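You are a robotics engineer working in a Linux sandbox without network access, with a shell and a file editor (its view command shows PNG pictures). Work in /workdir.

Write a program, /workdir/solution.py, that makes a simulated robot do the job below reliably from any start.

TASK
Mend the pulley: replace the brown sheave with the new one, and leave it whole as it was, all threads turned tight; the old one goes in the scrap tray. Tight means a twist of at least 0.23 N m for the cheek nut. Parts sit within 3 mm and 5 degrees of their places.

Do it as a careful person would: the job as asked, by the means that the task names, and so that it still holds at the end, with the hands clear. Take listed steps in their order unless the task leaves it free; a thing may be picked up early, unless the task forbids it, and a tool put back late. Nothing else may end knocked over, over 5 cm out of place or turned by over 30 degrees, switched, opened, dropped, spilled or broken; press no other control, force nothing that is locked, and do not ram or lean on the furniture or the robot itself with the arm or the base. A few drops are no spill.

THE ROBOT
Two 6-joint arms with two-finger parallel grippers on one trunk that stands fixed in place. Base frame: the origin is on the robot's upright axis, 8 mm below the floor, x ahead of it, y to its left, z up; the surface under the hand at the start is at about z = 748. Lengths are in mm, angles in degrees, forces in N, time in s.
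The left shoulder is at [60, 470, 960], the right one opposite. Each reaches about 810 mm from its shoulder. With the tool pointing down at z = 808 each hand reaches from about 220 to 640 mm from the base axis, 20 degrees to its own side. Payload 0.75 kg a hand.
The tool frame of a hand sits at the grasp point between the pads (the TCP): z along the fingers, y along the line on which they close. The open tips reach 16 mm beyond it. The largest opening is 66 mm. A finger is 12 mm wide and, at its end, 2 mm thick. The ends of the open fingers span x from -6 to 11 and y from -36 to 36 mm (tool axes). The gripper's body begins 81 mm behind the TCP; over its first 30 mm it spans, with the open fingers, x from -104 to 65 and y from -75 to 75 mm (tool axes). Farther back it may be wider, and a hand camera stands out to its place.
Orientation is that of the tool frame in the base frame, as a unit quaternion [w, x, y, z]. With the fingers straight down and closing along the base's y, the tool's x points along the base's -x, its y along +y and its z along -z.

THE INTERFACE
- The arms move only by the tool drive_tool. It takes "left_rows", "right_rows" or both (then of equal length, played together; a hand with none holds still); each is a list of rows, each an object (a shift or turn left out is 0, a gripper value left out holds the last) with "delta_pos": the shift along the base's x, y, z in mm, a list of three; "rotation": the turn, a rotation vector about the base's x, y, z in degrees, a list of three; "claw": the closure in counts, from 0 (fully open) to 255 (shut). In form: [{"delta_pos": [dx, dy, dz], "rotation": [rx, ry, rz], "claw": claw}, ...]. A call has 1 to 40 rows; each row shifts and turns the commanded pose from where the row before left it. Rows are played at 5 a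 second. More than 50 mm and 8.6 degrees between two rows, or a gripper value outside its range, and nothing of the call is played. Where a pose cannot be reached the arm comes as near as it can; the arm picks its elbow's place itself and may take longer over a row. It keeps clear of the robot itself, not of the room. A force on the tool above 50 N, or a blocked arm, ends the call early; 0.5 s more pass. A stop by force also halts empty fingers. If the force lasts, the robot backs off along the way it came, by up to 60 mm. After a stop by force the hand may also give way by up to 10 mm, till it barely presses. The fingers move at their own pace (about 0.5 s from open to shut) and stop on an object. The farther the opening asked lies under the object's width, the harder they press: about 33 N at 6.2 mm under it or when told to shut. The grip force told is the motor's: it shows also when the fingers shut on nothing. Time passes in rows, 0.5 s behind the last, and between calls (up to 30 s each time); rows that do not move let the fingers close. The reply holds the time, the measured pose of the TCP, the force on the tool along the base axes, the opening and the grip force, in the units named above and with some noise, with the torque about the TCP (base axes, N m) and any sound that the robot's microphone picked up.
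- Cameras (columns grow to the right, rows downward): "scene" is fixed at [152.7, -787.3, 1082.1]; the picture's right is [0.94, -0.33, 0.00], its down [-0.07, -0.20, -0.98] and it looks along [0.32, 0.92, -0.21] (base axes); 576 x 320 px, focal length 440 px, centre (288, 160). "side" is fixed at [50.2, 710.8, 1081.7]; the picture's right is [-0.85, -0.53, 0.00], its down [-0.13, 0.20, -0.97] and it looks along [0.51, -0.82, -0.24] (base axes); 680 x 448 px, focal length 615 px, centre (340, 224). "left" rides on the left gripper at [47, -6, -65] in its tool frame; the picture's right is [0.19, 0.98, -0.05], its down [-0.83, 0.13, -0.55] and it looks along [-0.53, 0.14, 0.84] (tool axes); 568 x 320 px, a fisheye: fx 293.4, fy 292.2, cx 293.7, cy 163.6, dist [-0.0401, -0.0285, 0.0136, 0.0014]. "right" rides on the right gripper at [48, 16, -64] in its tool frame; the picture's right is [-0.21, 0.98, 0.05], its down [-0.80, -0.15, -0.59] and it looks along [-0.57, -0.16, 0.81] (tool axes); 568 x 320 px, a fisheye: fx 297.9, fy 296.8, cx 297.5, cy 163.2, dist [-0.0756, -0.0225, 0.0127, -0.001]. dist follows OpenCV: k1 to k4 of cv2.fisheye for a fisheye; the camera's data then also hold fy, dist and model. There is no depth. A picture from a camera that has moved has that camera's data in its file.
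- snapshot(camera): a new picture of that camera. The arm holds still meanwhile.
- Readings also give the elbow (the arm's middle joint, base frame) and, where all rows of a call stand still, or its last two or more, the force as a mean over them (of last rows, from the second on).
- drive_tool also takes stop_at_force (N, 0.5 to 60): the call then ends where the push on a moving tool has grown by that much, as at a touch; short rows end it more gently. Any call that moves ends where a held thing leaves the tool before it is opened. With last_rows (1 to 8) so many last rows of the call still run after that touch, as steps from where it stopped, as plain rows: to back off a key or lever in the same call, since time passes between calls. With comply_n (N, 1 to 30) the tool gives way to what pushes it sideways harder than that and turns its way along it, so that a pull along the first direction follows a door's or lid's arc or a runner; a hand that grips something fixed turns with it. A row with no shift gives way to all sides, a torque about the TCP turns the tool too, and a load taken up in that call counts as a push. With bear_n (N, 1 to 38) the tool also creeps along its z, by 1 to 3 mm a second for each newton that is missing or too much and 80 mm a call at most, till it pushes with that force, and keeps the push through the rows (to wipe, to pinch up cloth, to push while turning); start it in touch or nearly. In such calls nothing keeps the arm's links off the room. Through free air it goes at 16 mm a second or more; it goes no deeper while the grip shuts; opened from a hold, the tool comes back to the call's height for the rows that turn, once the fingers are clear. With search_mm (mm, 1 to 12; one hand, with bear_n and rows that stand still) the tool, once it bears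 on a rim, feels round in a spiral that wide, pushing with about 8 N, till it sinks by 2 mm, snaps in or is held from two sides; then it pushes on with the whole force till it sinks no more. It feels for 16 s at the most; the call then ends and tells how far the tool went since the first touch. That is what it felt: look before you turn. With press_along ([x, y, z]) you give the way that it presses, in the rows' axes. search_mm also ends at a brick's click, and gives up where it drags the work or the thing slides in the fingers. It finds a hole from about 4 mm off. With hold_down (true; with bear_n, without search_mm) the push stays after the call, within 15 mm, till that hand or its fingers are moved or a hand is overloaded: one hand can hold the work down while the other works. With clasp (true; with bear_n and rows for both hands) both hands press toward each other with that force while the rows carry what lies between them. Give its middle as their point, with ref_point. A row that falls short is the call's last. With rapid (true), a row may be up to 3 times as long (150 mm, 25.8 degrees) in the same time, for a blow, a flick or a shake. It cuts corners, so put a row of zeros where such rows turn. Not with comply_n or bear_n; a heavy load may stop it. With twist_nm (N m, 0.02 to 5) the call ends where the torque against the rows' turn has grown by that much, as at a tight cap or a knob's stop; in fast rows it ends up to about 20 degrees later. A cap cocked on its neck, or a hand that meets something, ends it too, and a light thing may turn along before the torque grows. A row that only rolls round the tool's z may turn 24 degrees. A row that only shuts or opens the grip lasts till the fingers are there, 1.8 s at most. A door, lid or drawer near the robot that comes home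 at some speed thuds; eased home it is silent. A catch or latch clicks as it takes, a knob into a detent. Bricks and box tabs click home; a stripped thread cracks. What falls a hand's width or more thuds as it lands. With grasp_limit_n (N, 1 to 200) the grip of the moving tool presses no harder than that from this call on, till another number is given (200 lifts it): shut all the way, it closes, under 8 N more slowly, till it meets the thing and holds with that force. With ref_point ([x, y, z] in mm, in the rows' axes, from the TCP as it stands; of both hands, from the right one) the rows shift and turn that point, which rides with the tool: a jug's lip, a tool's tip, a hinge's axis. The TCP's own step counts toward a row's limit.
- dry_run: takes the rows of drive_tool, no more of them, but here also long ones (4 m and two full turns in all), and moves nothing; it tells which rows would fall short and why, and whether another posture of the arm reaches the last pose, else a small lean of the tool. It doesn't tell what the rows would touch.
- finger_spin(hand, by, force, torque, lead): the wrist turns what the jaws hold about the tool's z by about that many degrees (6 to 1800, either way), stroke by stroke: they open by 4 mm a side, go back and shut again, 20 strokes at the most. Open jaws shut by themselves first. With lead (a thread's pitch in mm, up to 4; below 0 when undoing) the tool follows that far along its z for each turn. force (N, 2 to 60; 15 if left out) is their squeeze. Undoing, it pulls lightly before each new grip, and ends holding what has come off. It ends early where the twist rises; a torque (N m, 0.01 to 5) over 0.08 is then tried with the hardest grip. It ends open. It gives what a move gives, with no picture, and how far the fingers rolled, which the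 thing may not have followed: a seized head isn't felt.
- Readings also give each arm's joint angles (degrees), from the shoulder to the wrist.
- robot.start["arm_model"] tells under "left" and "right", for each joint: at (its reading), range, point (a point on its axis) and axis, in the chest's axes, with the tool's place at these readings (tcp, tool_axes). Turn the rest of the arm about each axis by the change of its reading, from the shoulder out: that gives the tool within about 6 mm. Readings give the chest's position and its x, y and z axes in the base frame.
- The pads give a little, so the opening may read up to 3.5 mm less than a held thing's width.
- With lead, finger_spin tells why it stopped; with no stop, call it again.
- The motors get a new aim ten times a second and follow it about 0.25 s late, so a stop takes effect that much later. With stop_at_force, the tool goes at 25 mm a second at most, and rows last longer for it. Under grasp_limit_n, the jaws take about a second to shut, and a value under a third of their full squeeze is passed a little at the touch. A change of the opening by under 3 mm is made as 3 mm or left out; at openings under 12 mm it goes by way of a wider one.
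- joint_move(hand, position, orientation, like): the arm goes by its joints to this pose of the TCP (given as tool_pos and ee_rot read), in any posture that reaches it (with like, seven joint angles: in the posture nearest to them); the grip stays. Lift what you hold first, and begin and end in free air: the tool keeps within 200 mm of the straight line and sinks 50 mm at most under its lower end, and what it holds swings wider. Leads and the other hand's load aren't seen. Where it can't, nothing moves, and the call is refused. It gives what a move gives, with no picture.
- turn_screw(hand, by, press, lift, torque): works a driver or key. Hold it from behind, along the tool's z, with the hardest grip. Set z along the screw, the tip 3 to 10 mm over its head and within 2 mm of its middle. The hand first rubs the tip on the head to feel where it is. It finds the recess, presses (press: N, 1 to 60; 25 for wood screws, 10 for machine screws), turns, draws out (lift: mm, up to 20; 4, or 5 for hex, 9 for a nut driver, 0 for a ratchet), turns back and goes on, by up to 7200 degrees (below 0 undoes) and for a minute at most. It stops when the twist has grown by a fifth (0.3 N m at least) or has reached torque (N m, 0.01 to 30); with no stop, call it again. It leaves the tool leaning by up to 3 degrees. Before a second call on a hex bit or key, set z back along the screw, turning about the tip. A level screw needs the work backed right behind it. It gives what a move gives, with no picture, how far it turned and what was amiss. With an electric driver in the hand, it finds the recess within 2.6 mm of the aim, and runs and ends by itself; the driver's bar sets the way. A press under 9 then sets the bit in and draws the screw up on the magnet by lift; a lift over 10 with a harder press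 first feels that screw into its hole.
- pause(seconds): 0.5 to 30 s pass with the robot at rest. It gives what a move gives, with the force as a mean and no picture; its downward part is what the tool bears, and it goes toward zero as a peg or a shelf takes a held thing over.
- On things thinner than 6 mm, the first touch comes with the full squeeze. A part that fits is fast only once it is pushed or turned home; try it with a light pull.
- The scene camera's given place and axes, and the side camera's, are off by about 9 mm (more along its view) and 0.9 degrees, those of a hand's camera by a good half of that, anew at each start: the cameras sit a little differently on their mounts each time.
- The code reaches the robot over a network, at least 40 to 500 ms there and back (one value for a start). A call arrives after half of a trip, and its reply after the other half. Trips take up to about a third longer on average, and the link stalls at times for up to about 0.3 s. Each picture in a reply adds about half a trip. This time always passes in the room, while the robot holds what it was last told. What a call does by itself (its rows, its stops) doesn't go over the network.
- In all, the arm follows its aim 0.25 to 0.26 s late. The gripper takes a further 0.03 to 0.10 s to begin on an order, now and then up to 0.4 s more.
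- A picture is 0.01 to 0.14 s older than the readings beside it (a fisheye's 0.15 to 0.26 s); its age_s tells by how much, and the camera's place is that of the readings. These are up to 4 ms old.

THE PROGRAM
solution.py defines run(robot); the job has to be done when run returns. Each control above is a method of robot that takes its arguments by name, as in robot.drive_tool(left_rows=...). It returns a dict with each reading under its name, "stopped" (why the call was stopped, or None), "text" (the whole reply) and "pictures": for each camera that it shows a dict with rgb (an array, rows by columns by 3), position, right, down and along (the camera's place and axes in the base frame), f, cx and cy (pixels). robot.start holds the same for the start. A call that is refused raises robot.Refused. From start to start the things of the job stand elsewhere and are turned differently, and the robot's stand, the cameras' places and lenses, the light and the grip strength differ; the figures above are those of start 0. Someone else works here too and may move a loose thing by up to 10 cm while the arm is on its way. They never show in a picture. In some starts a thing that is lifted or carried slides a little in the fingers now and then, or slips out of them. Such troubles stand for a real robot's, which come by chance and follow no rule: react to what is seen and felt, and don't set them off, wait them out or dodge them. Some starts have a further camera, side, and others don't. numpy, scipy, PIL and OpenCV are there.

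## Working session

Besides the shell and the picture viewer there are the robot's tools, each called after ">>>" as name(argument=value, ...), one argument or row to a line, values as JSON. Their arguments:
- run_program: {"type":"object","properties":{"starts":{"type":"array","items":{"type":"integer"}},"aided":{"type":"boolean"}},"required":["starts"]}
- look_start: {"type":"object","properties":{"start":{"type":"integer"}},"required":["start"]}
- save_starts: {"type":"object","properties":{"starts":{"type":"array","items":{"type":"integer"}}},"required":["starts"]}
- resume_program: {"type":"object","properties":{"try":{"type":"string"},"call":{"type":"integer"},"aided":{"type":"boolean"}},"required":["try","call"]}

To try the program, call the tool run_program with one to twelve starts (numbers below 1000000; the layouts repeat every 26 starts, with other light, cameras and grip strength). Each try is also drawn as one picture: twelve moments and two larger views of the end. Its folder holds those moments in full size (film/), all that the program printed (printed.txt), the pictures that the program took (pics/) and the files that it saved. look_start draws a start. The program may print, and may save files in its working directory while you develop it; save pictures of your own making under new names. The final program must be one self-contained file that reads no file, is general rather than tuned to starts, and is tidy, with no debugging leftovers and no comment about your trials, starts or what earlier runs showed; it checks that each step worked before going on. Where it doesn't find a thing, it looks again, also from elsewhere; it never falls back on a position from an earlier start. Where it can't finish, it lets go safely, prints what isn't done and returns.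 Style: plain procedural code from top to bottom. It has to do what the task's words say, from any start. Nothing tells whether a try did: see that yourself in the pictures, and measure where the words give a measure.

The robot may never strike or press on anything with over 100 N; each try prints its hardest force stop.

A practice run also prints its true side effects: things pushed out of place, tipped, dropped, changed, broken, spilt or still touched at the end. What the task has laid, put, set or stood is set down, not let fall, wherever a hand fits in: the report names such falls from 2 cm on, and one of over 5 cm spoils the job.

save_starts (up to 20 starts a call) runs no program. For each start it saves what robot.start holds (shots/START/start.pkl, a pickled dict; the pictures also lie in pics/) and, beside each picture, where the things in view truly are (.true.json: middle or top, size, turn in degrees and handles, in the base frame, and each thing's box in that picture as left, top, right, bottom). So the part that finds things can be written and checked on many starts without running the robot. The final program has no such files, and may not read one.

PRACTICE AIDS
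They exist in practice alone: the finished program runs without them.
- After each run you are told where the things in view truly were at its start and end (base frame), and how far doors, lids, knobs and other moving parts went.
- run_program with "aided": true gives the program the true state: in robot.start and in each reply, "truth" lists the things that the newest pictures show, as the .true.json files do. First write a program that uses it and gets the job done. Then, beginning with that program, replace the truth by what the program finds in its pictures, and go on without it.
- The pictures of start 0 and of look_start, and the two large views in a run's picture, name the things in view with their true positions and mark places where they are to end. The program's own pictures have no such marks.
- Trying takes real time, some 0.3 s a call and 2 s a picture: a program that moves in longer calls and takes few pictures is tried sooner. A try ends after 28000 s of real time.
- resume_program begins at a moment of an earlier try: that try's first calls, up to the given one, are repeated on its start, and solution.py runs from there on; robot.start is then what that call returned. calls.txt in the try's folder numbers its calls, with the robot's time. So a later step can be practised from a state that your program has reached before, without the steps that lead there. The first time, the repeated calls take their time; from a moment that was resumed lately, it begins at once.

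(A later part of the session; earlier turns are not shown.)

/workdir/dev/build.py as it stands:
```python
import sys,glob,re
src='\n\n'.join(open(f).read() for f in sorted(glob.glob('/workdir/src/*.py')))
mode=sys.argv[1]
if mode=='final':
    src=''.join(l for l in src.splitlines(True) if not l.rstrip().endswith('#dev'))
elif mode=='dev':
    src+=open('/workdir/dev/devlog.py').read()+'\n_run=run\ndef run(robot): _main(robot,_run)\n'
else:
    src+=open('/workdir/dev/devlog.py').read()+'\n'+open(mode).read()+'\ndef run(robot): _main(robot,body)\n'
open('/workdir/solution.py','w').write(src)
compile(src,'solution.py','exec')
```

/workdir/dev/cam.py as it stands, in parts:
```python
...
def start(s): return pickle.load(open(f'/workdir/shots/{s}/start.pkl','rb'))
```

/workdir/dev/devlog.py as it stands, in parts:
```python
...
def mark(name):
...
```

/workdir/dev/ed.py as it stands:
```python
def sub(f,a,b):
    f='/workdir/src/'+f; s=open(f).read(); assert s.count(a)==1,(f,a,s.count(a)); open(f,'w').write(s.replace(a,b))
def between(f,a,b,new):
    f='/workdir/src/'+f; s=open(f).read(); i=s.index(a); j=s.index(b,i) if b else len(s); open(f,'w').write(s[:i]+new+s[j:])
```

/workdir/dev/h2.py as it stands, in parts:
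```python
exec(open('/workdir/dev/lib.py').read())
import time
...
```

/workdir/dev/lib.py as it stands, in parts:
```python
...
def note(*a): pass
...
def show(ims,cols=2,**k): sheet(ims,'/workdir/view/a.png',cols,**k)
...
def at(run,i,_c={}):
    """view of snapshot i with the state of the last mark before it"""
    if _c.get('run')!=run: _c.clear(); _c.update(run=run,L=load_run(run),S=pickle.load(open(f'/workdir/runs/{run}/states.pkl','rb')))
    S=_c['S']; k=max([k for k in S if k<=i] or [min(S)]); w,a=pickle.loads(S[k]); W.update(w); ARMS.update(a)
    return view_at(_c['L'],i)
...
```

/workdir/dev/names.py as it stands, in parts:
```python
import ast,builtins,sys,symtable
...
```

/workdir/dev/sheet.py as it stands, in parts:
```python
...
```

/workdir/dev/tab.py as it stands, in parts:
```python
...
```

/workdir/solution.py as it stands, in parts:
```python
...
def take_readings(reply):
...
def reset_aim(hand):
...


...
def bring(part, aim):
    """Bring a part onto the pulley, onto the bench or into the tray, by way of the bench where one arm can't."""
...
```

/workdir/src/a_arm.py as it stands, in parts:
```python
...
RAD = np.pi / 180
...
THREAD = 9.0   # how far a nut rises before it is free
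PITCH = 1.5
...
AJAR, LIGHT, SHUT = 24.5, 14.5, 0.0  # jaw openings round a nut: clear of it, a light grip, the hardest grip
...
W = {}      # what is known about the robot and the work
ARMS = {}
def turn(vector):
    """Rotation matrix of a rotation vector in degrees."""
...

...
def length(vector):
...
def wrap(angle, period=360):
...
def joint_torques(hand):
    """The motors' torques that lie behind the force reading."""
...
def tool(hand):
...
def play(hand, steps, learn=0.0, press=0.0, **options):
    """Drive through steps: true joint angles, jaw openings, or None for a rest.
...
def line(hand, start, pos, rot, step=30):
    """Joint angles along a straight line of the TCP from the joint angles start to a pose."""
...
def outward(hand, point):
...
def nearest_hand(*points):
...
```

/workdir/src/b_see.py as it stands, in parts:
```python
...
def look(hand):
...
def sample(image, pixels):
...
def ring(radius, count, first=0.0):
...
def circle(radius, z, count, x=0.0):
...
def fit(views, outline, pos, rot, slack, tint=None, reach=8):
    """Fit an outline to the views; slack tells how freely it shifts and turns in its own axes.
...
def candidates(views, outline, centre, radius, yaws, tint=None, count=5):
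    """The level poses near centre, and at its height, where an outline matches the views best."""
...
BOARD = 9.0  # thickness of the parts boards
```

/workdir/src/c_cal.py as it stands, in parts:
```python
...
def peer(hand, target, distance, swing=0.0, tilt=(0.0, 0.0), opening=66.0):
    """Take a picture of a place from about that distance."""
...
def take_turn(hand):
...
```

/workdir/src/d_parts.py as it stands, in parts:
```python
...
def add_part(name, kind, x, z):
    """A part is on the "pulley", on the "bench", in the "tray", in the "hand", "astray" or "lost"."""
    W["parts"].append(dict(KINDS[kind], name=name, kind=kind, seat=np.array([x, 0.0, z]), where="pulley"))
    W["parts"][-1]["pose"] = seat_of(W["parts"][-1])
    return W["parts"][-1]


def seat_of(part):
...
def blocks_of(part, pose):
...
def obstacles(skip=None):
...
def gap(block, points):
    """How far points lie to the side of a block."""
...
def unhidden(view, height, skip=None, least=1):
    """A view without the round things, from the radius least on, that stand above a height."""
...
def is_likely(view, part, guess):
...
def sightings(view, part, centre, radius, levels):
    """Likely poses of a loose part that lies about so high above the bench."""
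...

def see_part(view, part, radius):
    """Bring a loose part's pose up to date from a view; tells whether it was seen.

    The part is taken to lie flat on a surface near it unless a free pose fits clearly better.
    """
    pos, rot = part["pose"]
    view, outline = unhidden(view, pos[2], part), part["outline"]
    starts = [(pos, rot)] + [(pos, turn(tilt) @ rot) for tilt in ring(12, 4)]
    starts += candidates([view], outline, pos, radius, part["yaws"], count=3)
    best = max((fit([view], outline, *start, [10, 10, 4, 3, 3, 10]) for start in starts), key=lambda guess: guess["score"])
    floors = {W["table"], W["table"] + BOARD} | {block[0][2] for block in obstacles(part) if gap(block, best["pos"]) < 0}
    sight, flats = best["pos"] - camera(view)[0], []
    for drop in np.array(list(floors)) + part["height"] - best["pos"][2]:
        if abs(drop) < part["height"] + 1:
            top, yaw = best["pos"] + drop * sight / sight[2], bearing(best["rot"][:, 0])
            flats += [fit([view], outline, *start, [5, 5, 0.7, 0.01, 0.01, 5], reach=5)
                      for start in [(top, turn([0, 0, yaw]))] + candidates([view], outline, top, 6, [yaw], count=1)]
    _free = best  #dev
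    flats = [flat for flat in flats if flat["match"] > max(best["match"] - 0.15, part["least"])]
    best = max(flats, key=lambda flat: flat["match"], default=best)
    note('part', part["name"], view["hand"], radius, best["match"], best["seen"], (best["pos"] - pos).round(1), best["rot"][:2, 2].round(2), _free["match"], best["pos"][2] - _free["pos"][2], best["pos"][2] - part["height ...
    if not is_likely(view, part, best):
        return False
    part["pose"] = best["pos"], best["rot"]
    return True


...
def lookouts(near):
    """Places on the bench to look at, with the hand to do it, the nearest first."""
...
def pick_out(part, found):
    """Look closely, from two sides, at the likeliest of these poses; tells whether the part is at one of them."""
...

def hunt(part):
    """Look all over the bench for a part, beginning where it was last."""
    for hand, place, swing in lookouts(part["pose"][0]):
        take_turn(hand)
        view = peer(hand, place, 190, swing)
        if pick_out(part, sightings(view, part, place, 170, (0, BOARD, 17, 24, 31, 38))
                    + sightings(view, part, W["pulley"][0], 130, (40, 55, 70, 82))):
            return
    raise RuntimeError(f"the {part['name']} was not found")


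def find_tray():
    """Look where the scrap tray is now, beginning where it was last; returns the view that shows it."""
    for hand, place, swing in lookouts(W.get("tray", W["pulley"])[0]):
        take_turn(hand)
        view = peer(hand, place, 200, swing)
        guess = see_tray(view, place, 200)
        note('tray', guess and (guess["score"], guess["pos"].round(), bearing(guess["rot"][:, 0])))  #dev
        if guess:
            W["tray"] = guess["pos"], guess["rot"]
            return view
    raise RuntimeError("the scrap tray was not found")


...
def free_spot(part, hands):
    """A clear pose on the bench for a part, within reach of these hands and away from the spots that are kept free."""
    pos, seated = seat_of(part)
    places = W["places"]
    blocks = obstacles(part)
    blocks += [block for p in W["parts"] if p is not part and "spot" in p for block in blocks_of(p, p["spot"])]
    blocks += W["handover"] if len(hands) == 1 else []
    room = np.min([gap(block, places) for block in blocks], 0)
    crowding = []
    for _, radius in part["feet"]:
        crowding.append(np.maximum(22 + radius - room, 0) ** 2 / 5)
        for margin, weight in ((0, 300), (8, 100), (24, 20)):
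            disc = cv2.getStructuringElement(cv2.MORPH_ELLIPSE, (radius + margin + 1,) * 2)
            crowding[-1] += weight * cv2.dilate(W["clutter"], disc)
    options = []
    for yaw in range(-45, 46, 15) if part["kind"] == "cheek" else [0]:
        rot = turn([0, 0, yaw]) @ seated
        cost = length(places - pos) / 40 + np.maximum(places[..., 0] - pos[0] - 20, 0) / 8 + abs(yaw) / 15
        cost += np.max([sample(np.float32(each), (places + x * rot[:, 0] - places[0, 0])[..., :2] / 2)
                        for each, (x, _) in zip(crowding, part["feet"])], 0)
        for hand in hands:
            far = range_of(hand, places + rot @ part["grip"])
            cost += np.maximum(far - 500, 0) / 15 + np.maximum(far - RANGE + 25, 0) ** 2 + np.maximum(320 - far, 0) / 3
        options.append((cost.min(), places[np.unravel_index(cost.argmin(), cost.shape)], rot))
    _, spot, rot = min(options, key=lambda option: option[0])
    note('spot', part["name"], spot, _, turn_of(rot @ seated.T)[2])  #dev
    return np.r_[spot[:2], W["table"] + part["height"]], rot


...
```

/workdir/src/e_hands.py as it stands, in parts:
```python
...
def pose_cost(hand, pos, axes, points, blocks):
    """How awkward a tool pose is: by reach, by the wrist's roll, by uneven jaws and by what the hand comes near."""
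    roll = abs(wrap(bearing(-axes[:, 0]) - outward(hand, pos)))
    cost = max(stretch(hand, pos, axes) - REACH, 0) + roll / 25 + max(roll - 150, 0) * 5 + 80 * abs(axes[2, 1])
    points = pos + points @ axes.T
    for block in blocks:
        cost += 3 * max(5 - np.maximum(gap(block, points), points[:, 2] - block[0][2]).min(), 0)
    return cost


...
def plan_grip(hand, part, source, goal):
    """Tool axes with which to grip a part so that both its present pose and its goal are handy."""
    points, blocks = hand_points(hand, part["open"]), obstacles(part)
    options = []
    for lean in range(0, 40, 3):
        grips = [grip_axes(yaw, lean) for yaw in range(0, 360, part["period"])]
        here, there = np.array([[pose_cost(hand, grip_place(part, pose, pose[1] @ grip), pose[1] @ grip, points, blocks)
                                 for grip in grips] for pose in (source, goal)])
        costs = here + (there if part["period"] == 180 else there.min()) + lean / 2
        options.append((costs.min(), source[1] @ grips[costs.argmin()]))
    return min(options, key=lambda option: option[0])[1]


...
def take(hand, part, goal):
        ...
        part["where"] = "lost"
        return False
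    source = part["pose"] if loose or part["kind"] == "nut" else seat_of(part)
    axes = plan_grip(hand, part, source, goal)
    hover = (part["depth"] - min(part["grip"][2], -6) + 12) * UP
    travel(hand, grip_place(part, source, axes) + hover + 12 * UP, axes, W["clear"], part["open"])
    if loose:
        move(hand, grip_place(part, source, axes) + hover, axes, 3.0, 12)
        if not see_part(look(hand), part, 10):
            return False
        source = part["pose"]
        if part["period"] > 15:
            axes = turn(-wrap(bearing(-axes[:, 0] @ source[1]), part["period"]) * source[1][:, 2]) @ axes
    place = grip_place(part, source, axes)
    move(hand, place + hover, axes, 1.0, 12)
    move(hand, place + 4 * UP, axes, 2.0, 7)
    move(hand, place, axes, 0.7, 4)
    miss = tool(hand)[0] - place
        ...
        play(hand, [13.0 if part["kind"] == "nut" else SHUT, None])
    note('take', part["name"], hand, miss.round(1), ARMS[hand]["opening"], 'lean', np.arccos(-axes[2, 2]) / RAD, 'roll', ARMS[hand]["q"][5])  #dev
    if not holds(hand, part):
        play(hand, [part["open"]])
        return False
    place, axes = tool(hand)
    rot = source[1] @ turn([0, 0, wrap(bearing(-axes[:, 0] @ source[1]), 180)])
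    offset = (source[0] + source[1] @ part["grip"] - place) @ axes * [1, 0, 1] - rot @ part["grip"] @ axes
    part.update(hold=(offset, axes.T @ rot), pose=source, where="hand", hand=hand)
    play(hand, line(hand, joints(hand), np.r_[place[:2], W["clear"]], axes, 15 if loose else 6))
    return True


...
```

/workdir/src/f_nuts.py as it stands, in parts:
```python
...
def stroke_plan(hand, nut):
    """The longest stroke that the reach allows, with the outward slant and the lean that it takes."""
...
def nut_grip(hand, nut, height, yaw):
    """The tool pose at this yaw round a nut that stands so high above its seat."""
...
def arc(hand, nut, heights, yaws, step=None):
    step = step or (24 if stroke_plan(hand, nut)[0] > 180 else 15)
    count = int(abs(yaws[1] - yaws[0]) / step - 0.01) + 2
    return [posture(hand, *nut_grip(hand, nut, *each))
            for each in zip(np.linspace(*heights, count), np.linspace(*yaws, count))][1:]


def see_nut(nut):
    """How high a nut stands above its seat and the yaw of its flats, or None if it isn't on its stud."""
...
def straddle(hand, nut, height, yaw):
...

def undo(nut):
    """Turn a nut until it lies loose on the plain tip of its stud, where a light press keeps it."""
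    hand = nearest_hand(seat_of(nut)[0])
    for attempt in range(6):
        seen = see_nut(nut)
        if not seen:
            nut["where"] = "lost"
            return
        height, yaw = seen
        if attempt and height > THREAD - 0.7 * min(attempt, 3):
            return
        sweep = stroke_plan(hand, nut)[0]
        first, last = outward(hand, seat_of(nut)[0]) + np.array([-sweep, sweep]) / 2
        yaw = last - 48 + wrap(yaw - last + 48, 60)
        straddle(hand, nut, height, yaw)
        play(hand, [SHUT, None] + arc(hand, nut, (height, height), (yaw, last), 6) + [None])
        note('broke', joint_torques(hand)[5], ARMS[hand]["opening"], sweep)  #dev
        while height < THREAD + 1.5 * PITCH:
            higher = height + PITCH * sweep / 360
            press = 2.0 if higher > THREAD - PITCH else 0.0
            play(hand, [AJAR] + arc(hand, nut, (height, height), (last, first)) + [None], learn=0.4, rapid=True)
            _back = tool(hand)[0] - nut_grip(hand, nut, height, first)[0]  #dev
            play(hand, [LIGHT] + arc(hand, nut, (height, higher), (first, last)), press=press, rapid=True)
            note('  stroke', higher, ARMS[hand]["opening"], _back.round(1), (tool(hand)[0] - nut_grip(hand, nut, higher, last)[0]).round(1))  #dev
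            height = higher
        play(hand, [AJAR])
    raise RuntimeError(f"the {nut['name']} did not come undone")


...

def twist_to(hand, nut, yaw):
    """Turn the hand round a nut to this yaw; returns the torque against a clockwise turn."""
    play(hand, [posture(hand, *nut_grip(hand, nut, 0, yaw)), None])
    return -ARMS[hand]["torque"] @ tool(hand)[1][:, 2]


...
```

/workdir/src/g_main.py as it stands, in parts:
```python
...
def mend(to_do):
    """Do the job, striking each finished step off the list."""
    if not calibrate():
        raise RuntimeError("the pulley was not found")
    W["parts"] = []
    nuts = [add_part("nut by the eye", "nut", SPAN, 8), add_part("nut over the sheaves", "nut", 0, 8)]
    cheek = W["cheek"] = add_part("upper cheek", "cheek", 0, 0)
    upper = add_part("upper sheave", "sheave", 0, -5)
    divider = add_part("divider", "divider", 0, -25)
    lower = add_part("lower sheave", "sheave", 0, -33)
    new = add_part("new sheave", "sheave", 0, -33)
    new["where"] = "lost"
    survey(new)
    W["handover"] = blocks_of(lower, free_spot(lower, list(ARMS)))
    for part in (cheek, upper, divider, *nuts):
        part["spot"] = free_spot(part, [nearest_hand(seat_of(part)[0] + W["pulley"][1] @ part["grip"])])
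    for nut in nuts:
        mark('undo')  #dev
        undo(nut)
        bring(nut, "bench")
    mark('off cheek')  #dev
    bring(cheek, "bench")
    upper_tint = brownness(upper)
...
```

```bash
cd /workdir && cat > /tmp/e1.py <<'EOF'
import sys; sys.path.insert(0,'dev')
from ed import *
sub('f_nuts.py','''(24 if stroke_plan(hand, nut)[0] > 180 else 15)''','''(24 if stroke_plan(hand, nut)[0] > 180 else 10)''')
between('f_nuts.py','def undo(nut):','def twist_to(','''def stroke(hand, nut, jaws, heights, yaws):
    """Swing the hand round a nut, clear of the cheek; tells whether the nut is still between the fingers.

    At the end of the thread a light press keeps the nut on its stud.
    """
    heights = np.maximum(heights, 1.2)
    steps = [jaws] + arc(hand, nut, heights, yaws)
    if jaws == AJAR:
        stopped = play(hand, steps + [None], learn=0.4, rapid=True)
    else:
        stopped = play(hand, steps, press=2.0 * (heights.max() > THREAD - PITCH), rapid=True)
    miss = tool(hand)[0] - nut_grip(hand, nut, heights[1], yaws[1])[0]
    note('  stroke', heights[1], ARMS[hand]["opening"], miss.round(1), 'OFF' * bool(stopped or length(miss[:2]) >= 6 or ARMS[hand]["opening"] <= LIGHT + 0.7))  #dev
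    return not stopped and length(miss[:2]) < 6 and ARMS[hand]["opening"] > LIGHT + 0.7


def undo(nut):
    """Turn a nut until it lies loose on the plain tip of its stud."""
    hand = nearest_hand(seat_of(nut)[0])
    rounds = 0
    for _ in range(12):
        seen = see_nut(nut)
        if not seen:
            nut["where"] = "lost"
            return
        height, yaw = seen
        if rounds and height > THREAD - 0.7 * min(rounds, 3):
            return
        sweep = stroke_plan(hand, nut)[0]
        first, last = outward(hand, seat_of(nut)[0]) + np.array([-sweep, sweep]) / 2
        yaw = last - 48 + wrap(yaw - last + 48, 60)
        straddle(hand, nut, height, yaw)
        play(hand, [SHUT, None] + arc(hand, nut, (height, height), (yaw, last), 6) + [None])
        note('broke', joint_torques(hand)[5], ARMS[hand]["opening"], sweep)  #dev
        rise = PITCH * sweep / 360
        for level in np.arange(height, THREAD + 1.5 * PITCH, rise):
            if not (stroke(hand, nut, AJAR, (level, level), (last, first))
                    and stroke(hand, nut, LIGHT, (level, level + rise), (first, last))):
                break
        else:
            rounds += 1
        play(hand, [AJAR])
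    raise RuntimeError(f"the {nut['name']} did not come undone")


def run_down(hand, nut, height, yaw):
    """Spin a nut down with a light grip until it is close to the cheek."""
    sweep = stroke_plan(hand, nut)[0]
    last, first = outward(hand, seat_of(nut)[0]) + np.array([-sweep, sweep]) / 2
    yaw = last + 40 + wrap(yaw - last - 40, 60)
    height = min(height, THREAD)
    straddle(hand, nut, height, yaw)
    while True:
        end = max(last, yaw - 360 * (height - 0.1) / PITCH)
        lower = height - PITCH * (yaw - end) / 360
        if not (stroke(hand, nut, LIGHT, (height, lower), (yaw, end)) and end == last
                and stroke(hand, nut, AJAR, (lower, lower), (last, first))):
            break
        height, yaw = lower, first
    play(hand, [AJAR])


''')
# grips
sub('d_parts.py','''where="pulley"))''','''where="pulley", tried=[]))''')
sub('e_hands.py','''    points = pos + points @ axes.T
    for block in blocks:''','''    points = pos + points @ axes.T
    cost += 3 * max(W["table"] - points[:, 2].min(), 0)
    for block in blocks:''')
sub('e_hands.py','''its present pose and its goal are handy."""''','''its pose and its goal are handy; grips that failed are shunned."""''')
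sub('e_hands.py','''        options.append((costs.min(), source[1]''','''        costs += [10 * sum(abs(source[1] @ grip[:, 1] @ across) > 0.85 for across in part.get("tried", ())) for grip in grips]
        options.append((costs.min(), source[1]''')
sub('e_hands.py','''        if not see_part(look(hand), part, 10):
''','''        part["tried"].append(axes[:, 1])
        if not see_part(look(hand), part, 10) and len(part["tried"]) < 3:
''')
sub('e_hands.py','''where="hand", hand=hand)''','''where="hand", hand=hand, tried=[])''')
# leaning parts
sub('d_parts.py','''def see_part(view, part, radius):
    """Bring a loose part's pose up to date from a view; tells whether it was seen.

    The part is taken to lie flat on a surface near it unless a free pose fits clearly better.
''','''def leanings(view, part, centre, radius):
    """Likely poses of a loose part that leans on something, so that it looks squashed."""
    found = []
    for z in W["table"] + part["height"] + np.array([17, 42]):
        clear = unhidden(view, z, part)
        for squash in (0.85, 0.7, 0.55):
            oval = part["outline"] * ([1, squash] + [1] * 8)
            for pos, rot in candidates([clear], oval, np.r_[centre[:2], z], radius, range(0, 360, 10), count=2):
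                found += [fit([clear], part["outline"], pos, turn(tilt) @ rot, [10] * 6) for tilt in ring(35, 6)]
    return [guess for guess in found if is_likely(view, part, guess)]


def see_part(view, part, radius):
    """Bring a loose part's pose up to date from a view; tells whether it was seen.

    A part that lay about level is taken to lie flat on a surface near it unless a free pose fits clearly better.
''')
sub('d_parts.py','''        if abs(drop) < part["height"] + 1:''','''        if abs(drop) < part["height"] + 1 and rot[2, 2] > np.cos(20 * RAD):''')
between('d_parts.py','def hunt(part):','def find_tray():','''def hunt(part):
    """Look all over the bench for a part, beginning where it was last."""
    views = []
    for hand, place, swing in lookouts(part["pose"][0]):
        take_turn(hand)
        view = peer(hand, place, 190, swing)
        views.append((view, place))
        if pick_out(part, sightings(view, part, place, 170, (0, BOARD, 17, 24, 31, 38))
                    + sightings(view, part, W["pulley"][0], 130, (40, 55, 70, 82))):
            return
    if not any(pick_out(part, leanings(view, part, place, 170)) for view, place in views):
        raise RuntimeError(f"the {part['name']} was not found")


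''')
EOF
python3 /tmp/e1.py && python3 dev/names.py | grep -v shadows | head; sed -n '/^def hunt/,/^def find_tray/p' src/d_parts.py | tail -8; grep -n "def twist_to" src/f_nuts.py
```

```text
unused {'run'}
        if pick_out(part, sightings(view, part, place, 170, (0, BOARD, 17, 24, 31, 38))
                    + sightings(view, part, W["pulley"][0], 130, (40, 55, 70, 82))):
            return
    if not any(pick_out(part, leanings(view, part, place, 170)) for view, place in views):
        raise RuntimeError(f"the {part['name']} was not found")


def find_tray():
117:def twist_to(hand, nut, yaw):
```

```bash
cd /workdir && cat > dev/h3.py <<'EOF'
exec(open('/workdir/dev/lib.py').read())
import os
ims=[]
for run in sys.argv[1:]:
    S=pickle.load(open(f'/workdir/runs/{run}/states.pkl','rb')); w,a=pickle.loads(S[min(S)]); W.clear(); W.update(w); ARMS.update(a)
    P={p['name']:p for p in W['parts']}
    old={n:p.pop('spot') for n,p in P.items() if 'spot' in p}
    costs=[]
    def note(*a): costs.append(round(float(a[3])))
    for n in ('upper cheek','upper sheave','divider','nut by the eye','nut over the sheaves') if not os.environ.get('O') else ('upper cheek','divider','upper sheave','nut by the eye','nut over the sheaves'):
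        p=P[n]; p['spot']=free_spot(p,[nearest_hand(seat_of(p)[0]+W['pulley'][1]@p['grip'])])
    print(run,costs)
    im=np.dstack([np.uint8(200-np.clip(W['clutter']*900,0,120))]*3)
    for b in obstacles(): im[gap(b,W['places'])<0]=(140,100,60)
    px=lambda p:tuple(((p-W['places'][0,0])[:2]/2).round().astype(int))
    for n,p in P.items():
        if 'spot' not in p: continue
        c={'cheek':(0,220,255),'sheave':(0,0,0),'divider':(255,255,255),'nut':(0,0,255)}[p['kind']]
        for b in blocks_of(p,p['spot']): cv2.circle(im,px(b[0]),int(b[3]/2),c,-1)
        for b in blocks_of(p,old[n]): cv2.circle(im,px(b[0]),int(b[3]/2),c,1)
        cv2.line(im,px(seat_of(p)[0]),px(p['spot'][0]),c,1)
    im=np.ascontiguousarray(im.transpose(1,0,2)[::-1,::-1][100:330])
    cv2.putText(im,run[-4:],(3,14),0,.5,(0,255,255),1); ims.append(im)
show(ims,3)
EOF
python3 dev/h3.py $(ls runs | grep 030_) | head -20
```

```text
030_start1015 [15, 11, 12, 4, 7]
030_start1016 [7, 25, 26, 6, 9]
030_start401 [12, 4, 14, 7, 6]
030_start403 [15, 13, 15, 5, 5]
030_start405 [21, 7, 13, 4, 6]
030_start407 [9, 23, 31, 10, 12]
030_start409 [16, 25, 26, 6, 8]
030_start410 [16, 11, 19, 11, 14]
030_start412 [7, 10, 13, 7, 9]
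030_start420 [23, 15, 30, 6, 14]
030_start423 [9, 20, 25, 9, 10]
030_start424 [9, 8, 12, 7, 8]
```

View /workdir/view/a.png

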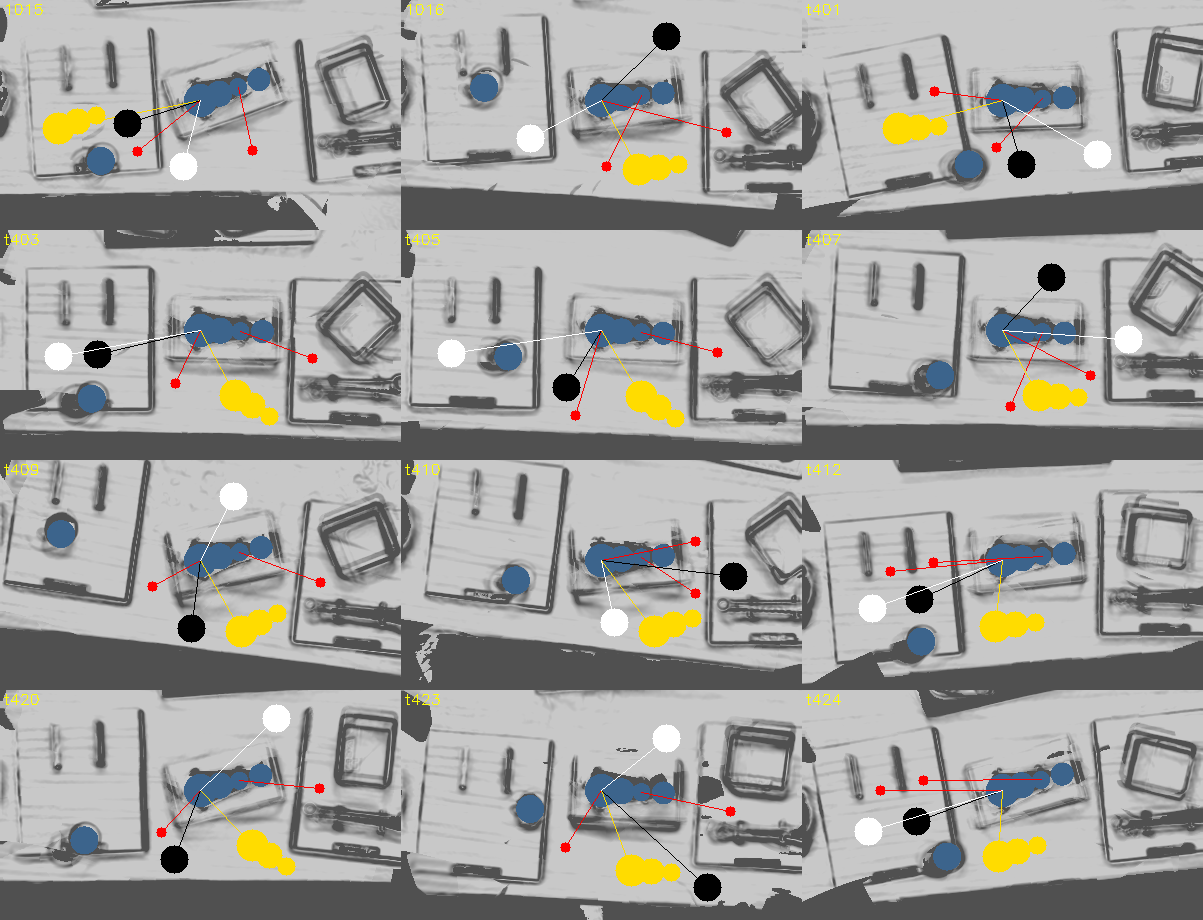

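```bash
cd /workdir && cat > /tmp/e2.py <<'EOF'
import sys; sys.path.insert(0,'dev')
from ed import *
sub('d_parts.py','''    """A clear pose on the bench for a part, within reach of these hands and away from the spots that are kept free."""
    pos, seated = seat_of(part)
    places = W["places"]
    blocks = obstacles(part)
    blocks += [block for p in W["parts"] if p is not part and "spot" in p for block in blocks_of(p, p["spot"])]
    blocks += W["handover"] if len(hands) == 1 else []
''','''    """A clear pose on the bench for a part, within reach of these hands and away from the spots that are kept free.

    A nut is easily knocked away, so it also stays clear of the bench's edge and of the ways to those spots.
    """
    pos, seated = seat_of(part)
    places, small = W["places"], part["kind"] == "nut"
    blocks = obstacles(part) + (W["handover"] if len(hands) == 1 else [])
    for other in W["parts"]:
        if other is not part and "spot" in other:
            for place in np.linspace(other["spot"][0], seat_of(other)[0], 6 if small else 1):
                blocks += blocks_of(other, (place, other["spot"][1]))
''')
sub('d_parts.py','''        cost += np.max([sample(''','''        cost += small * (np.maximum(60 - room, 0) / 8 + np.maximum(pos[0] - 40 - places[..., 0], 0) / 10)
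        cost += np.max([sample(''')
sub('g_main.py','(cheek, upper, divider, *nuts)','(cheek, divider, upper, *nuts)')
EOF
python3 /tmp/e2.py && O=1 python3 dev/h3.py $(ls runs | grep 030_) | head -20
```

```text
030_start1015 [15, 10, 12, 10, 11]
030_start1016 [7, 24, 27, 14, 17]
030_start401 [12, 4, 15, 12, 12]
030_start403 [15, 13, 15, 8, 13]
030_start405 [21, 6, 13, 7, 12]
030_start407 [9, 23, 31, 17, 20]
030_start409 [16, 25, 26, 11, 11]
030_start410 [16, 11, 20, 14, 18]
030_start412 [7, 10, 13, 12, 11]
030_start420 [23, 15, 30, 10, 17]
030_start423 [9, 20, 25, 10, 14]
030_start424 [9, 8, 12, 8, 10]
```

View /workdir/view/a.png

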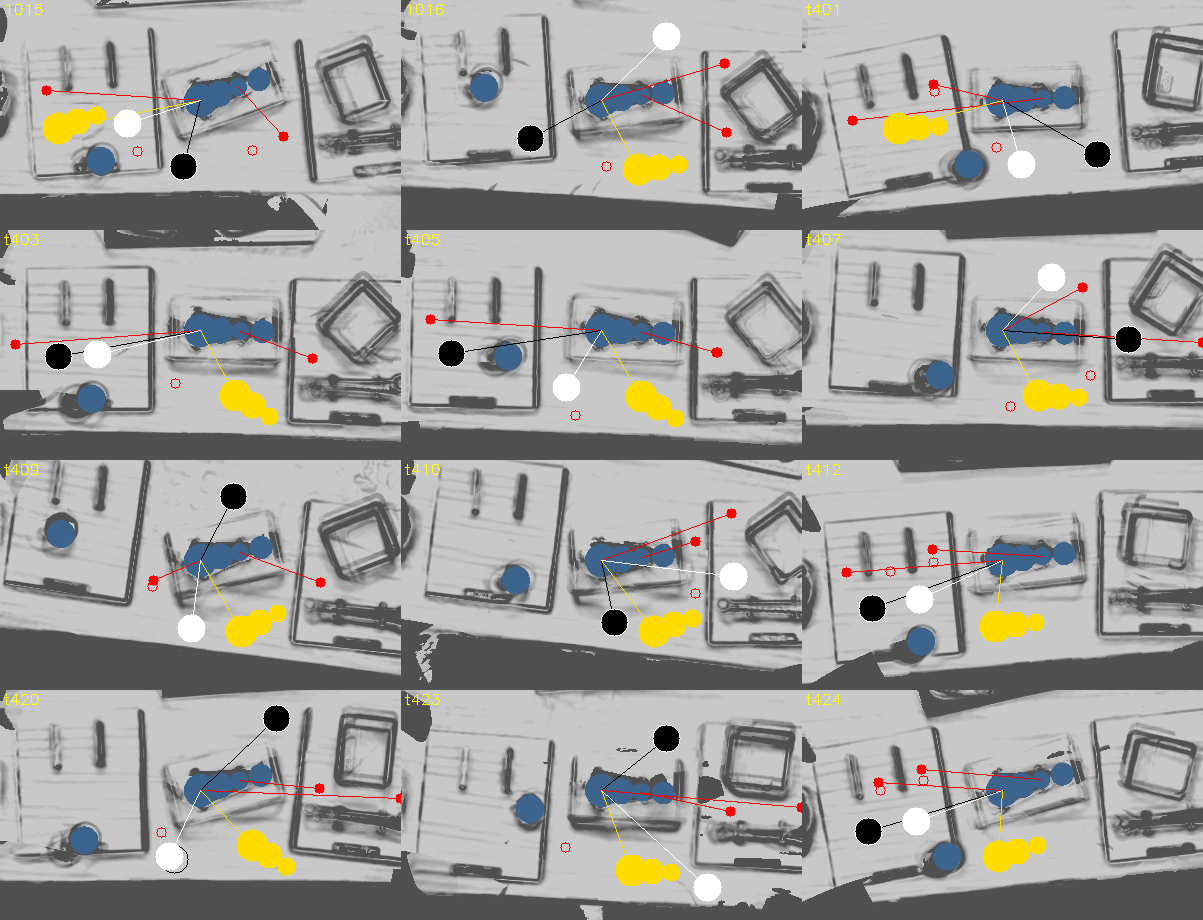

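```bash
cd /workdir && cat > /tmp/e3.py <<'EOF'
import sys; sys.path.insert(0,'dev')
from ed import *
sub('d_parts.py','''small * (np.maximum(60 - room, 0) / 8 + np.maximum(pos[0] - 40 - places[..., 0], 0) / 10)''','''small * (np.maximum(pos[0] - 60 - places[..., 0], 0) + np.maximum(length(places - pos) - 260, 0)) / 10''')
EOF
python3 /tmp/e3.py && O=1 python3 dev/h3.py $(ls runs | grep 030_) | head -20
```

```text
030_start1015 [15, 10, 12, 6, 9]
030_start1016 [7, 24, 27, 8, 13]
030_start401 [12, 4, 15, 10, 13]
030_start403 [15, 13, 15, 5, 10]
030_start405 [21, 6, 13, 4, 8]
030_start407 [9, 23, 31, 16, 17]
030_start409 [16, 25, 26, 6, 8]
030_start410 [16, 11, 20, 11, 16]
030_start412 [7, 10, 13, 10, 9]
030_start420 [23, 15, 30, 6, 18]
030_start423 [9, 20, 25, 9, 16]
030_start424 [9, 8, 12, 7, 8]
```

View /workdir/view/a.png

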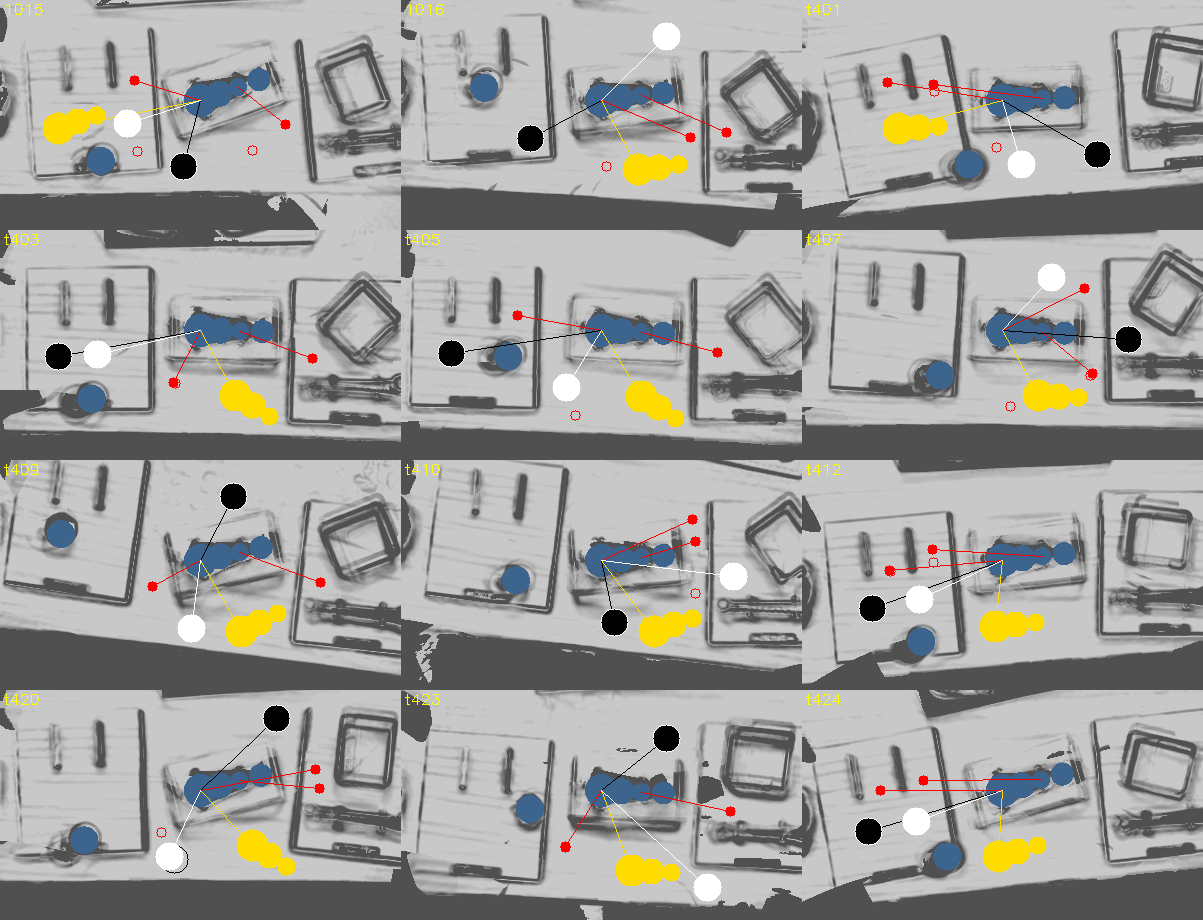

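```bash
cd /workdir && cat > dev/t9.py <<'EOF'
def body(robot):
    import glob
    best = None
    for d in glob.glob('/workdir/runs/030_start*'):
        last = open(d + '/calls.txt').read().strip().splitlines()[-1].split()
        if best is None or abs(float(last[1]) - robot.start["clock"]) < best[0]:
            best = abs(float(last[1]) - robot.start["clock"]), d
    S = _pk.load(open(best[1] + '/states.pkl', 'rb'))
    w, a = _pk.loads(S[max(S)])
    W.update(w, robot=robot); ARMS.update(a)
    take_readings(robot.pause(seconds=0.5))
    for hand in ARMS: reset_aim(hand)
    for p in W["parts"]: p["tried"] = []
    print(best, [(p["name"], p["where"]) for p in W["parts"]])
    mark('resumed')
    P = {p["name"]: p for p in W["parts"]}
    part = P["divider"] if P["divider"]["where"] != "pulley" else P["upper cheek"]
    if part["where"] == "lost": part["pose"] = seat_of(part)
    try:
        bring(part, "pulley")
        print("recovered")
    except RuntimeError as e:
        print("failed", e)
    mark('over')
EOF
python3 dev/build.py dev/t9.py && for s in 401 1016 409 407 412 410 405; do tail -1 runs/030_start$s/calls.txt; done
```

```text
879 1440.3 s drive_tool
790 1424.3 s drive_tool
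616 1055.1 s drive_tool
564 1176.6 s drive_tool
881 1811.6 s drive_tool
1404 2692.3 s drive_tool
1122 1979.3 s drive_tool
```

>>> resume_program(
  try="030_start401",
  call=879,
  aided=true,
)

```text
start 401: the program ran to its end; ended at 1528 s after 64 calls; force stops 0; side effects: none; picture: runs/031_start401/film.png
truly, at the start (base frame, mm): new sheave middle [302.0, 214.0, 762.0], turned -134.0 degrees; divider disc middle [430.0, 148.0, 796.0], turned -88.0 degrees; black sheave middle [430.0, 148.0, 810.0], turned -88.0 degrees; lifting eye middle [434.0, 38.0, 796.0], turned -88.0 degrees; upper cheek middle [431.0, 115.0, 828.0], turned -88.0 degrees; cheek nut middle [430.0, 148.0, 830.0], turned -143.0 degrees; cheek nut middle [433.0, 68.0, 832.0], turned 168.0 degrees; brown sheave middle [430.0, 148.0, 782.0], turned -88.0 degrees; pulley scrap top [474.0, -199.0, 756.0], turned 170.0 degrees; pulley spanner middle [367.0, -218.0, 765.0], turned -85.0 degrees; pulley frame middle [431.0, 115.0, 802.0], turned -88.0 degrees; scrap tray middle [474.0, -199.0, 767.0], turned 170.0 degrees; pulley parts board middle [437.0, -212.0, 752.0], turned -85.0 degrees; pulley jig middle [432.0, 98.0, 757.0], turned -88.0 degrees; pulley parts board middle [397.0, 359.0, 751.0], turned -79.0 degrees
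truly, at the end (base frame, mm): new sheave middle [429.0, 148.0, 782.0], turned -141.0 degrees; divider disc middle [429.0, 149.0, 796.0], turned 27.0 degrees; black sheave middle [303.0, 109.0, 753.0], turned -86.0 degrees; lifting eye middle [436.0, 39.0, 796.0], turned -85.0 degrees; upper cheek middle [377.0, 323.0, 759.0], turned -86.0 degrees; cheek nut middle [449.0, 283.0, 756.0], turned 63.0 degrees; cheek nut middle [336.0, 159.0, 747.0], turned -139.0 degrees; brown sheave middle [474.0, -197.0, 766.0], turned -139.0 degrees; pulley scrap top [474.0, -198.0, 756.0], turned 170.0 degrees; pulley frame middle [431.0, 116.0, 802.0], turned -87.0 degrees; pulley jig middle [432.0, 98.0, 757.0], turned -88.0 degrees; pulley spanner middle [367.0, -218.0, 765.0], turned -85.0 degrees; pulley parts board middle [397.0, 359.0, 751.0], turned -79.0 degrees; pulley parts board middle [437.0, -212.0, 752.0], turned -85.0 degrees; scrap tray middle [474.0, -198.0, 767.0], turned 170.0 degrees; leaflet middle [772.0, 83.0, 876.0], turned -100.0 degrees
(0.0, '/workdir/runs/030_start401') [('nut by the eye', 'bench'), ('nut over the sheaves', 'bench'), ('upper cheek', 'bench'), ('upper sheave', 'bench'), ('divider', 'lost'), ('lower sheave', 'tray'), ('new sheave', 'pulley')]
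The divider is not where it should be; searching for it.
recovered
```

```bash
cd /workdir && cut -c1-170 runs/031_start401/out.txt | head -50
```

```text
[1] ===== resumed 1441.5
[1] truth pulley frame (((431.0 115.0 802.0) -87.0 0))
[1] truth lifting eye (((436.0 39.0 796.0) -86.0 1))
[3] pulley left 0.84 0.59 [ 0.29 0.45 -0.36] -0.41
[3] seated divider 0.75 0.77 [-0.3 -0.6 -7.7]
[5] pulley left 0.81 0.7 [-0.73 0.68 -0.05] 0.53
[5] seated divider 0.77 0.77 [-0.3 -1. -7.1]
[7] pulley left 0.87 0.55 [ 0.52 -1.35 -0.17] -0.27
[7] seated divider 0.75 0.78 [-0.2 -0.3 -7.7]
[9] hunt divider 0.55 [316.59 130.96 787.39]
[11] part divider left 12 0.53 1.0 [-9.9 -3.1 -1.5] [-0.04 0.06] 0.53 0.0 35.62
[13] part divider left 12 0.44 1.0 [ -2. -12.5 -0.5] [ 0.05 -0.09] 0.44 0.0 36.64
[17] hunt divider 0.79 [505.68 174.78 752.92]
[19] part divider left 12 0.83 1.0 [-2.9 2.1 7.9] [0.55 0.04] 0.83 0.0 10.58
[21] part divider left 6 0.88 1.0 [ 1.2 2.5 -1.5] [0.54 0.03] 0.88 0.0 9.09
[23] pulley left 0.79 0.65 [ 0.17 0.82 -0.17] -0.58
[25] part divider left 25 0.87 1.0 [-0.8 -2.9 0. ] [0.54 0.05] 0.87 0.0 9.1
[28] part divider left 10 0.86 1.0 [-0.3 1.3 2.2] [0.55 0.02] 0.86 0.0 11.28
[34] take divider left [-0.3 0.2 -0.3] 54.7 lean 12.32 roll 26.0
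[37] hold divider 0.86 0.82 [-0.8 0.38 0.43] [ 0.13 1.05 -0. ] 54.7
[60] sink [ 0.3 -0.5 -0.1] 3.0
[61] hold divider 0.61 0.82 [0.02 0.06 0.01] [ 0.05 -0.01 0. ] 54.7
[61] put divider pulley -0.05 -0.05 0.33 1523.2
[64] pulley left 0.84 0.58 [-1.32 0.31 -0.31] 0.99
[64] seated divider 0.92 0.68 [ 1. 0.1 -1.6]
[64] ===== over 1528.0
[64] truth pulley frame (((431.0 116.0 802.0) -87.0 0))
[64] truth lifting eye (((436.0 39.0 796.0) -85.0 1))
[64] real time 84.0
```

>>> resume_program(
  try="030_start409",
  call=616,
  aided=true,
)

```text
start 409: the program ran to its end; ended at 2265 s after 934 calls; force stops 1, the hardest at 50 N; side effects: none; picture: runs/032_start409/film.png
truly, at the start (base frame, mm): new sheave middle [468.0, 188.0, 755.0], turned 39.0 degrees; divider disc middle [416.0, -91.0, 789.0], turned -78.0 degrees; black sheave middle [416.0, -91.0, 803.0], turned -78.0 degrees; lifting eye middle [440.0, -198.0, 789.0], turned -78.0 degrees; upper cheek middle [423.0, -122.0, 821.0], turned -78.0 degrees; cheek nut middle [416.0, -91.0, 822.0], turned -78.0 degrees; cheek nut middle [434.0, -169.0, 822.0], turned 36.0 degrees; brown sheave middle [416.0, -91.0, 775.0], turned -78.0 degrees; pulley scrap top [448.0, -404.0, 749.0], turned 112.0 degrees; pulley frame middle [423.0, -122.0, 795.0], turned -78.0 degrees; scrap tray middle [448.0, -404.0, 760.0], turned 112.0 degrees; pulley jig middle [427.0, -139.0, 750.0], turned -78.0 degrees; pulley spanner middle [313.0, -407.0, 758.0], turned -96.0 degrees; pulley parts board middle [383.0, -414.0, 745.0], turned -96.0 degrees; pulley parts board middle [491.0, 158.0, 744.0], turned -98.0 degrees; leaflet middle [765.0, -201.0, 868.0], turned -80.0 degrees
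truly, at the end (base frame, mm): new sheave middle [468.0, 188.0, 755.0], turned 39.0 degrees; divider disc middle [375.0, -52.0, 765.0], turned -11.0 degrees; black sheave middle [425.0, -97.0, 779.0], turned -150.0 degrees; lifting eye middle [337.0, -158.0, 788.0], turned -170.0 degrees; upper cheek middle [290.0, -201.0, 743.0], turned -63.0 degrees; cheek nut middle [365.0, 7.0, 740.0], turned 91.0 degrees; cheek nut middle [376.0, -329.0, 749.0], turned 112.0 degrees; brown sheave middle [309.0, -84.0, 746.0], turned 54.0 degrees; pulley scrap top [448.0, -404.0, 749.0], turned 112.0 degrees; pulley frame middle [400.0, -120.0, 797.0], turned -136.0 degrees; pulley jig middle [416.0, -145.0, 750.0], turned -83.0 degrees; pulley parts board middle [491.0, 158.0, 744.0], turned -98.0 degrees; scrap tray middle [448.0, -404.0, 760.0], turned 112.0 degrees; leaflet middle [765.0, -201.0, 868.0], turned -80.0 degrees; pulley parts board middle [383.0, -414.0, 745.0], turned -96.0 degrees; pulley spanner middle [313.0, -407.0, 758.0], turned -96.0 degrees
(0.0, '/workdir/runs/030_start409') [('nut by the eye', 'bench'), ('nut over the sheaves', 'bench'), ('upper cheek', 'bench'), ('upper sheave', 'bench'), ('divider', 'lost'), ('lower sheave', 'pulley'), ('new sheave', 'bench')]
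The divider is not where it should be; searching for it.
The divider is not where it should be; searching for it.
The divider is not where it should be; searching for it.
The divider is not where it should be; searching for it.
The divider is not where it should be; searching for it.
recovered
```

>>> resume_program(
  try="030_start1016",
  call=790,
  aided=true,
)

```text
start 1016: the program ran to its end; ended at 1907 s after 186 calls; force stops 0; side effects: wj pulley cheek was dropped, not set down; picture: runs/033_start1016/film.png
truly, at the start (base frame, mm): new sheave middle [465.0, 155.0, 757.0], turned 66.0 degrees; divider disc middle [440.0, -78.0, 791.0], turned -84.0 degrees; black sheave middle [440.0, -78.0, 805.0], turned -84.0 degrees; lifting eye middle [451.0, -187.0, 791.0], turned -84.0 degrees; upper cheek middle [443.0, -111.0, 823.0], turned -84.0 degrees; cheek nut middle [440.0, -78.0, 826.0], turned 147.0 degrees; cheek nut middle [448.0, -158.0, 825.0], turned 108.0 degrees; brown sheave middle [440.0, -78.0, 777.0], turned -84.0 degrees; pulley scrap top [430.0, -395.0, 751.0], turned -145.0 degrees; pulley parts board middle [462.0, 150.0, 746.0], turned -87.0 degrees; pulley frame middle [443.0, -111.0, 797.0], turned -84.0 degrees; pulley jig middle [445.0, -128.0, 752.0], turned -84.0 degrees; pulley spanner middle [323.0, -411.0, 760.0], turned -90.0 degrees; scrap tray middle [430.0, -395.0, 762.0], turned -145.0 degrees; pulley parts board middle [394.0, -411.0, 747.0], turned -90.0 degrees; green work t-shirt middle [479.0, 415.0, 779.0], its own corners (two of the hem, then the upper outer ends) [[347.0, 469.0, 739.0], [481.0, 433.0, 739.0], [387.0, 345.0, 740.0], [416.0, 499.0, 739.0]], the middle of its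 top edge [617.0, 394.0, 747.0], 13% lying open
truly, at the end (base frame, mm): new sheave middle [439.0, -79.0, 777.0], turned 59.0 degrees; divider disc middle [368.0, -128.0, 754.0], turned -113.0 degrees; black sheave middle [570.0, -209.0, 748.0], turned -108.0 degrees; lifting eye middle [451.0, -188.0, 791.0], turned -85.0 degrees; upper cheek middle [325.0, -151.0, 745.0], turned -49.0 degrees; cheek nut middle [379.0, -328.0, 751.0], turned -124.0 degrees; cheek nut middle [329.0, 2.0, 742.0], turned -84.0 degrees; brown sheave middle [432.0, -394.0, 761.0], turned -160.0 degrees; pulley scrap top [431.0, -395.0, 751.0], turned -145.0 degrees; green work t-shirt middle [479.0, 415.0, 779.0], its own corners (two of the hem, then the upper outer ends) [[347.0, 469.0, 739.0], [481.0, 433.0, 739.0], [387.0, 345.0, 741.0], [416.0, 499.0, 739.0]], the middle of its top edge [617.0, 394.0, 747.0], 13% lying open; pulley spanner middle [323.0, -411.0, 760.0], turned -90.0 degrees; pulley parts board middle [462.0, 149.0, 746.0], turned -87.0 degrees; pulley parts board middle [394.0, -411.0, 747.0], turned -90.0 degrees; scrap tray middle [431.0, -395.0, 762.0], turned -145.0 degrees; pulley frame middle [443.0, -111.0, 797.0], turned -84.0 degrees; pulley jig middle [445.0, -128.0, 752.0], turned -84.0 degrees
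(0.0, '/workdir/runs/030_start1016') [('nut by the eye', 'bench'), ('nut over the sheaves', 'bench'), ('upper cheek', 'bench'), ('upper sheave', 'bench'), ('divider', 'lost'), ('lower sheave', 'tray'), ('new sheave', 'pulley')]
The divider is not where it should be; searching for it.
failed the divider was not found
```

>>> resume_program(
  try="030_start407",
  call=564,
  aided=true,
)

```text
start 407: the program ran to its end; ended at 1269 s after 59 calls; force stops 0; side effects: wj pulley cheek was dropped, not set down; picture: runs/034_start407/film.png
truly, at the start (base frame, mm): new sheave middle [331.0, 116.0, 761.0], turned 87.0 degrees; divider disc middle [420.0, -10.0, 795.0], turned -93.0 degrees; black sheave middle [420.0, -10.0, 809.0], turned -93.0 degrees; lifting eye middle [415.0, -119.0, 795.0], turned -93.0 degrees; upper cheek middle [419.0, -42.0, 827.0], turned -93.0 degrees; cheek nut middle [420.0, -10.0, 829.0], turned 82.0 degrees; cheek nut middle [416.0, -90.0, 831.0], turned -164.0 degrees; brown sheave middle [420.0, -10.0, 781.0], turned -93.0 degrees; pulley scrap top [481.0, -342.0, 755.0], turned 147.0 degrees; pulley frame middle [419.0, -42.0, 801.0], turned -93.0 degrees; pulley spanner middle [350.0, -345.0, 764.0], turned -90.0 degrees; pulley jig middle [418.0, -59.0, 756.0], turned -93.0 degrees; pulley parts board middle [420.0, -344.0, 751.0], turned -90.0 degrees; pulley parts board middle [438.0, 202.0, 750.0], turned -94.0 degrees; scrap tray middle [481.0, -342.0, 766.0], turned 147.0 degrees; leaflet middle [711.0, -107.0, 875.0], turned -88.0 degrees
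truly, at the end (base frame, mm): new sheave middle [331.0, 116.0, 761.0], turned 87.0 degrees; divider disc middle [419.0, -10.0, 795.0], turned -100.0 degrees; black sheave middle [526.0, -108.0, 752.0], turned -103.0 degrees; lifting eye middle [413.0, -120.0, 795.0], turned -96.0 degrees; upper cheek middle [285.0, -70.0, 749.0], turned -91.0 degrees; cheek nut middle [333.0, -183.0, 746.0], turned 137.0 degrees; cheek nut middle [172.0, -51.0, 54.0], turned 97.0 degrees; brown sheave middle [419.0, -10.0, 781.0], turned -92.0 degrees; pulley scrap top [481.0, -342.0, 755.0], turned 147.0 degrees; pulley frame middle [418.0, -43.0, 801.0], turned -92.0 degrees; pulley jig middle [418.0, -59.0, 756.0], turned -93.0 degrees; pulley parts board middle [438.0, 202.0, 750.0], turned -94.0 degrees; green work t-shirt middle [434.0, 482.0, 783.0], its own corners (two of the hem, then the upper outer ends) [[299.0, 528.0, 744.0], [434.0, 500.0, 743.0], [347.0, 407.0, 745.0], [366.0, 562.0, 743.0]], the middle of its top edge [573.0, 471.0, 751.0], 13% lying open; leaflet middle [711.0, -107.0, 875.0], turned -88.0 degrees; pulley parts board middle [420.0, -344.0, 751.0], turned -90.0 degrees; pulley spanner middle [350.0, -344.0, 764.0], turned -90.0 degrees
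(0.0, '/workdir/runs/030_start407') [('nut by the eye', 'bench'), ('nut over the sheaves', 'bench'), ('upper cheek', 'bench'), ('upper sheave', 'bench'), ('divider', 'astray'), ('lower sheave', 'pulley'), ('new sheave', 'bench')]
recovered
```

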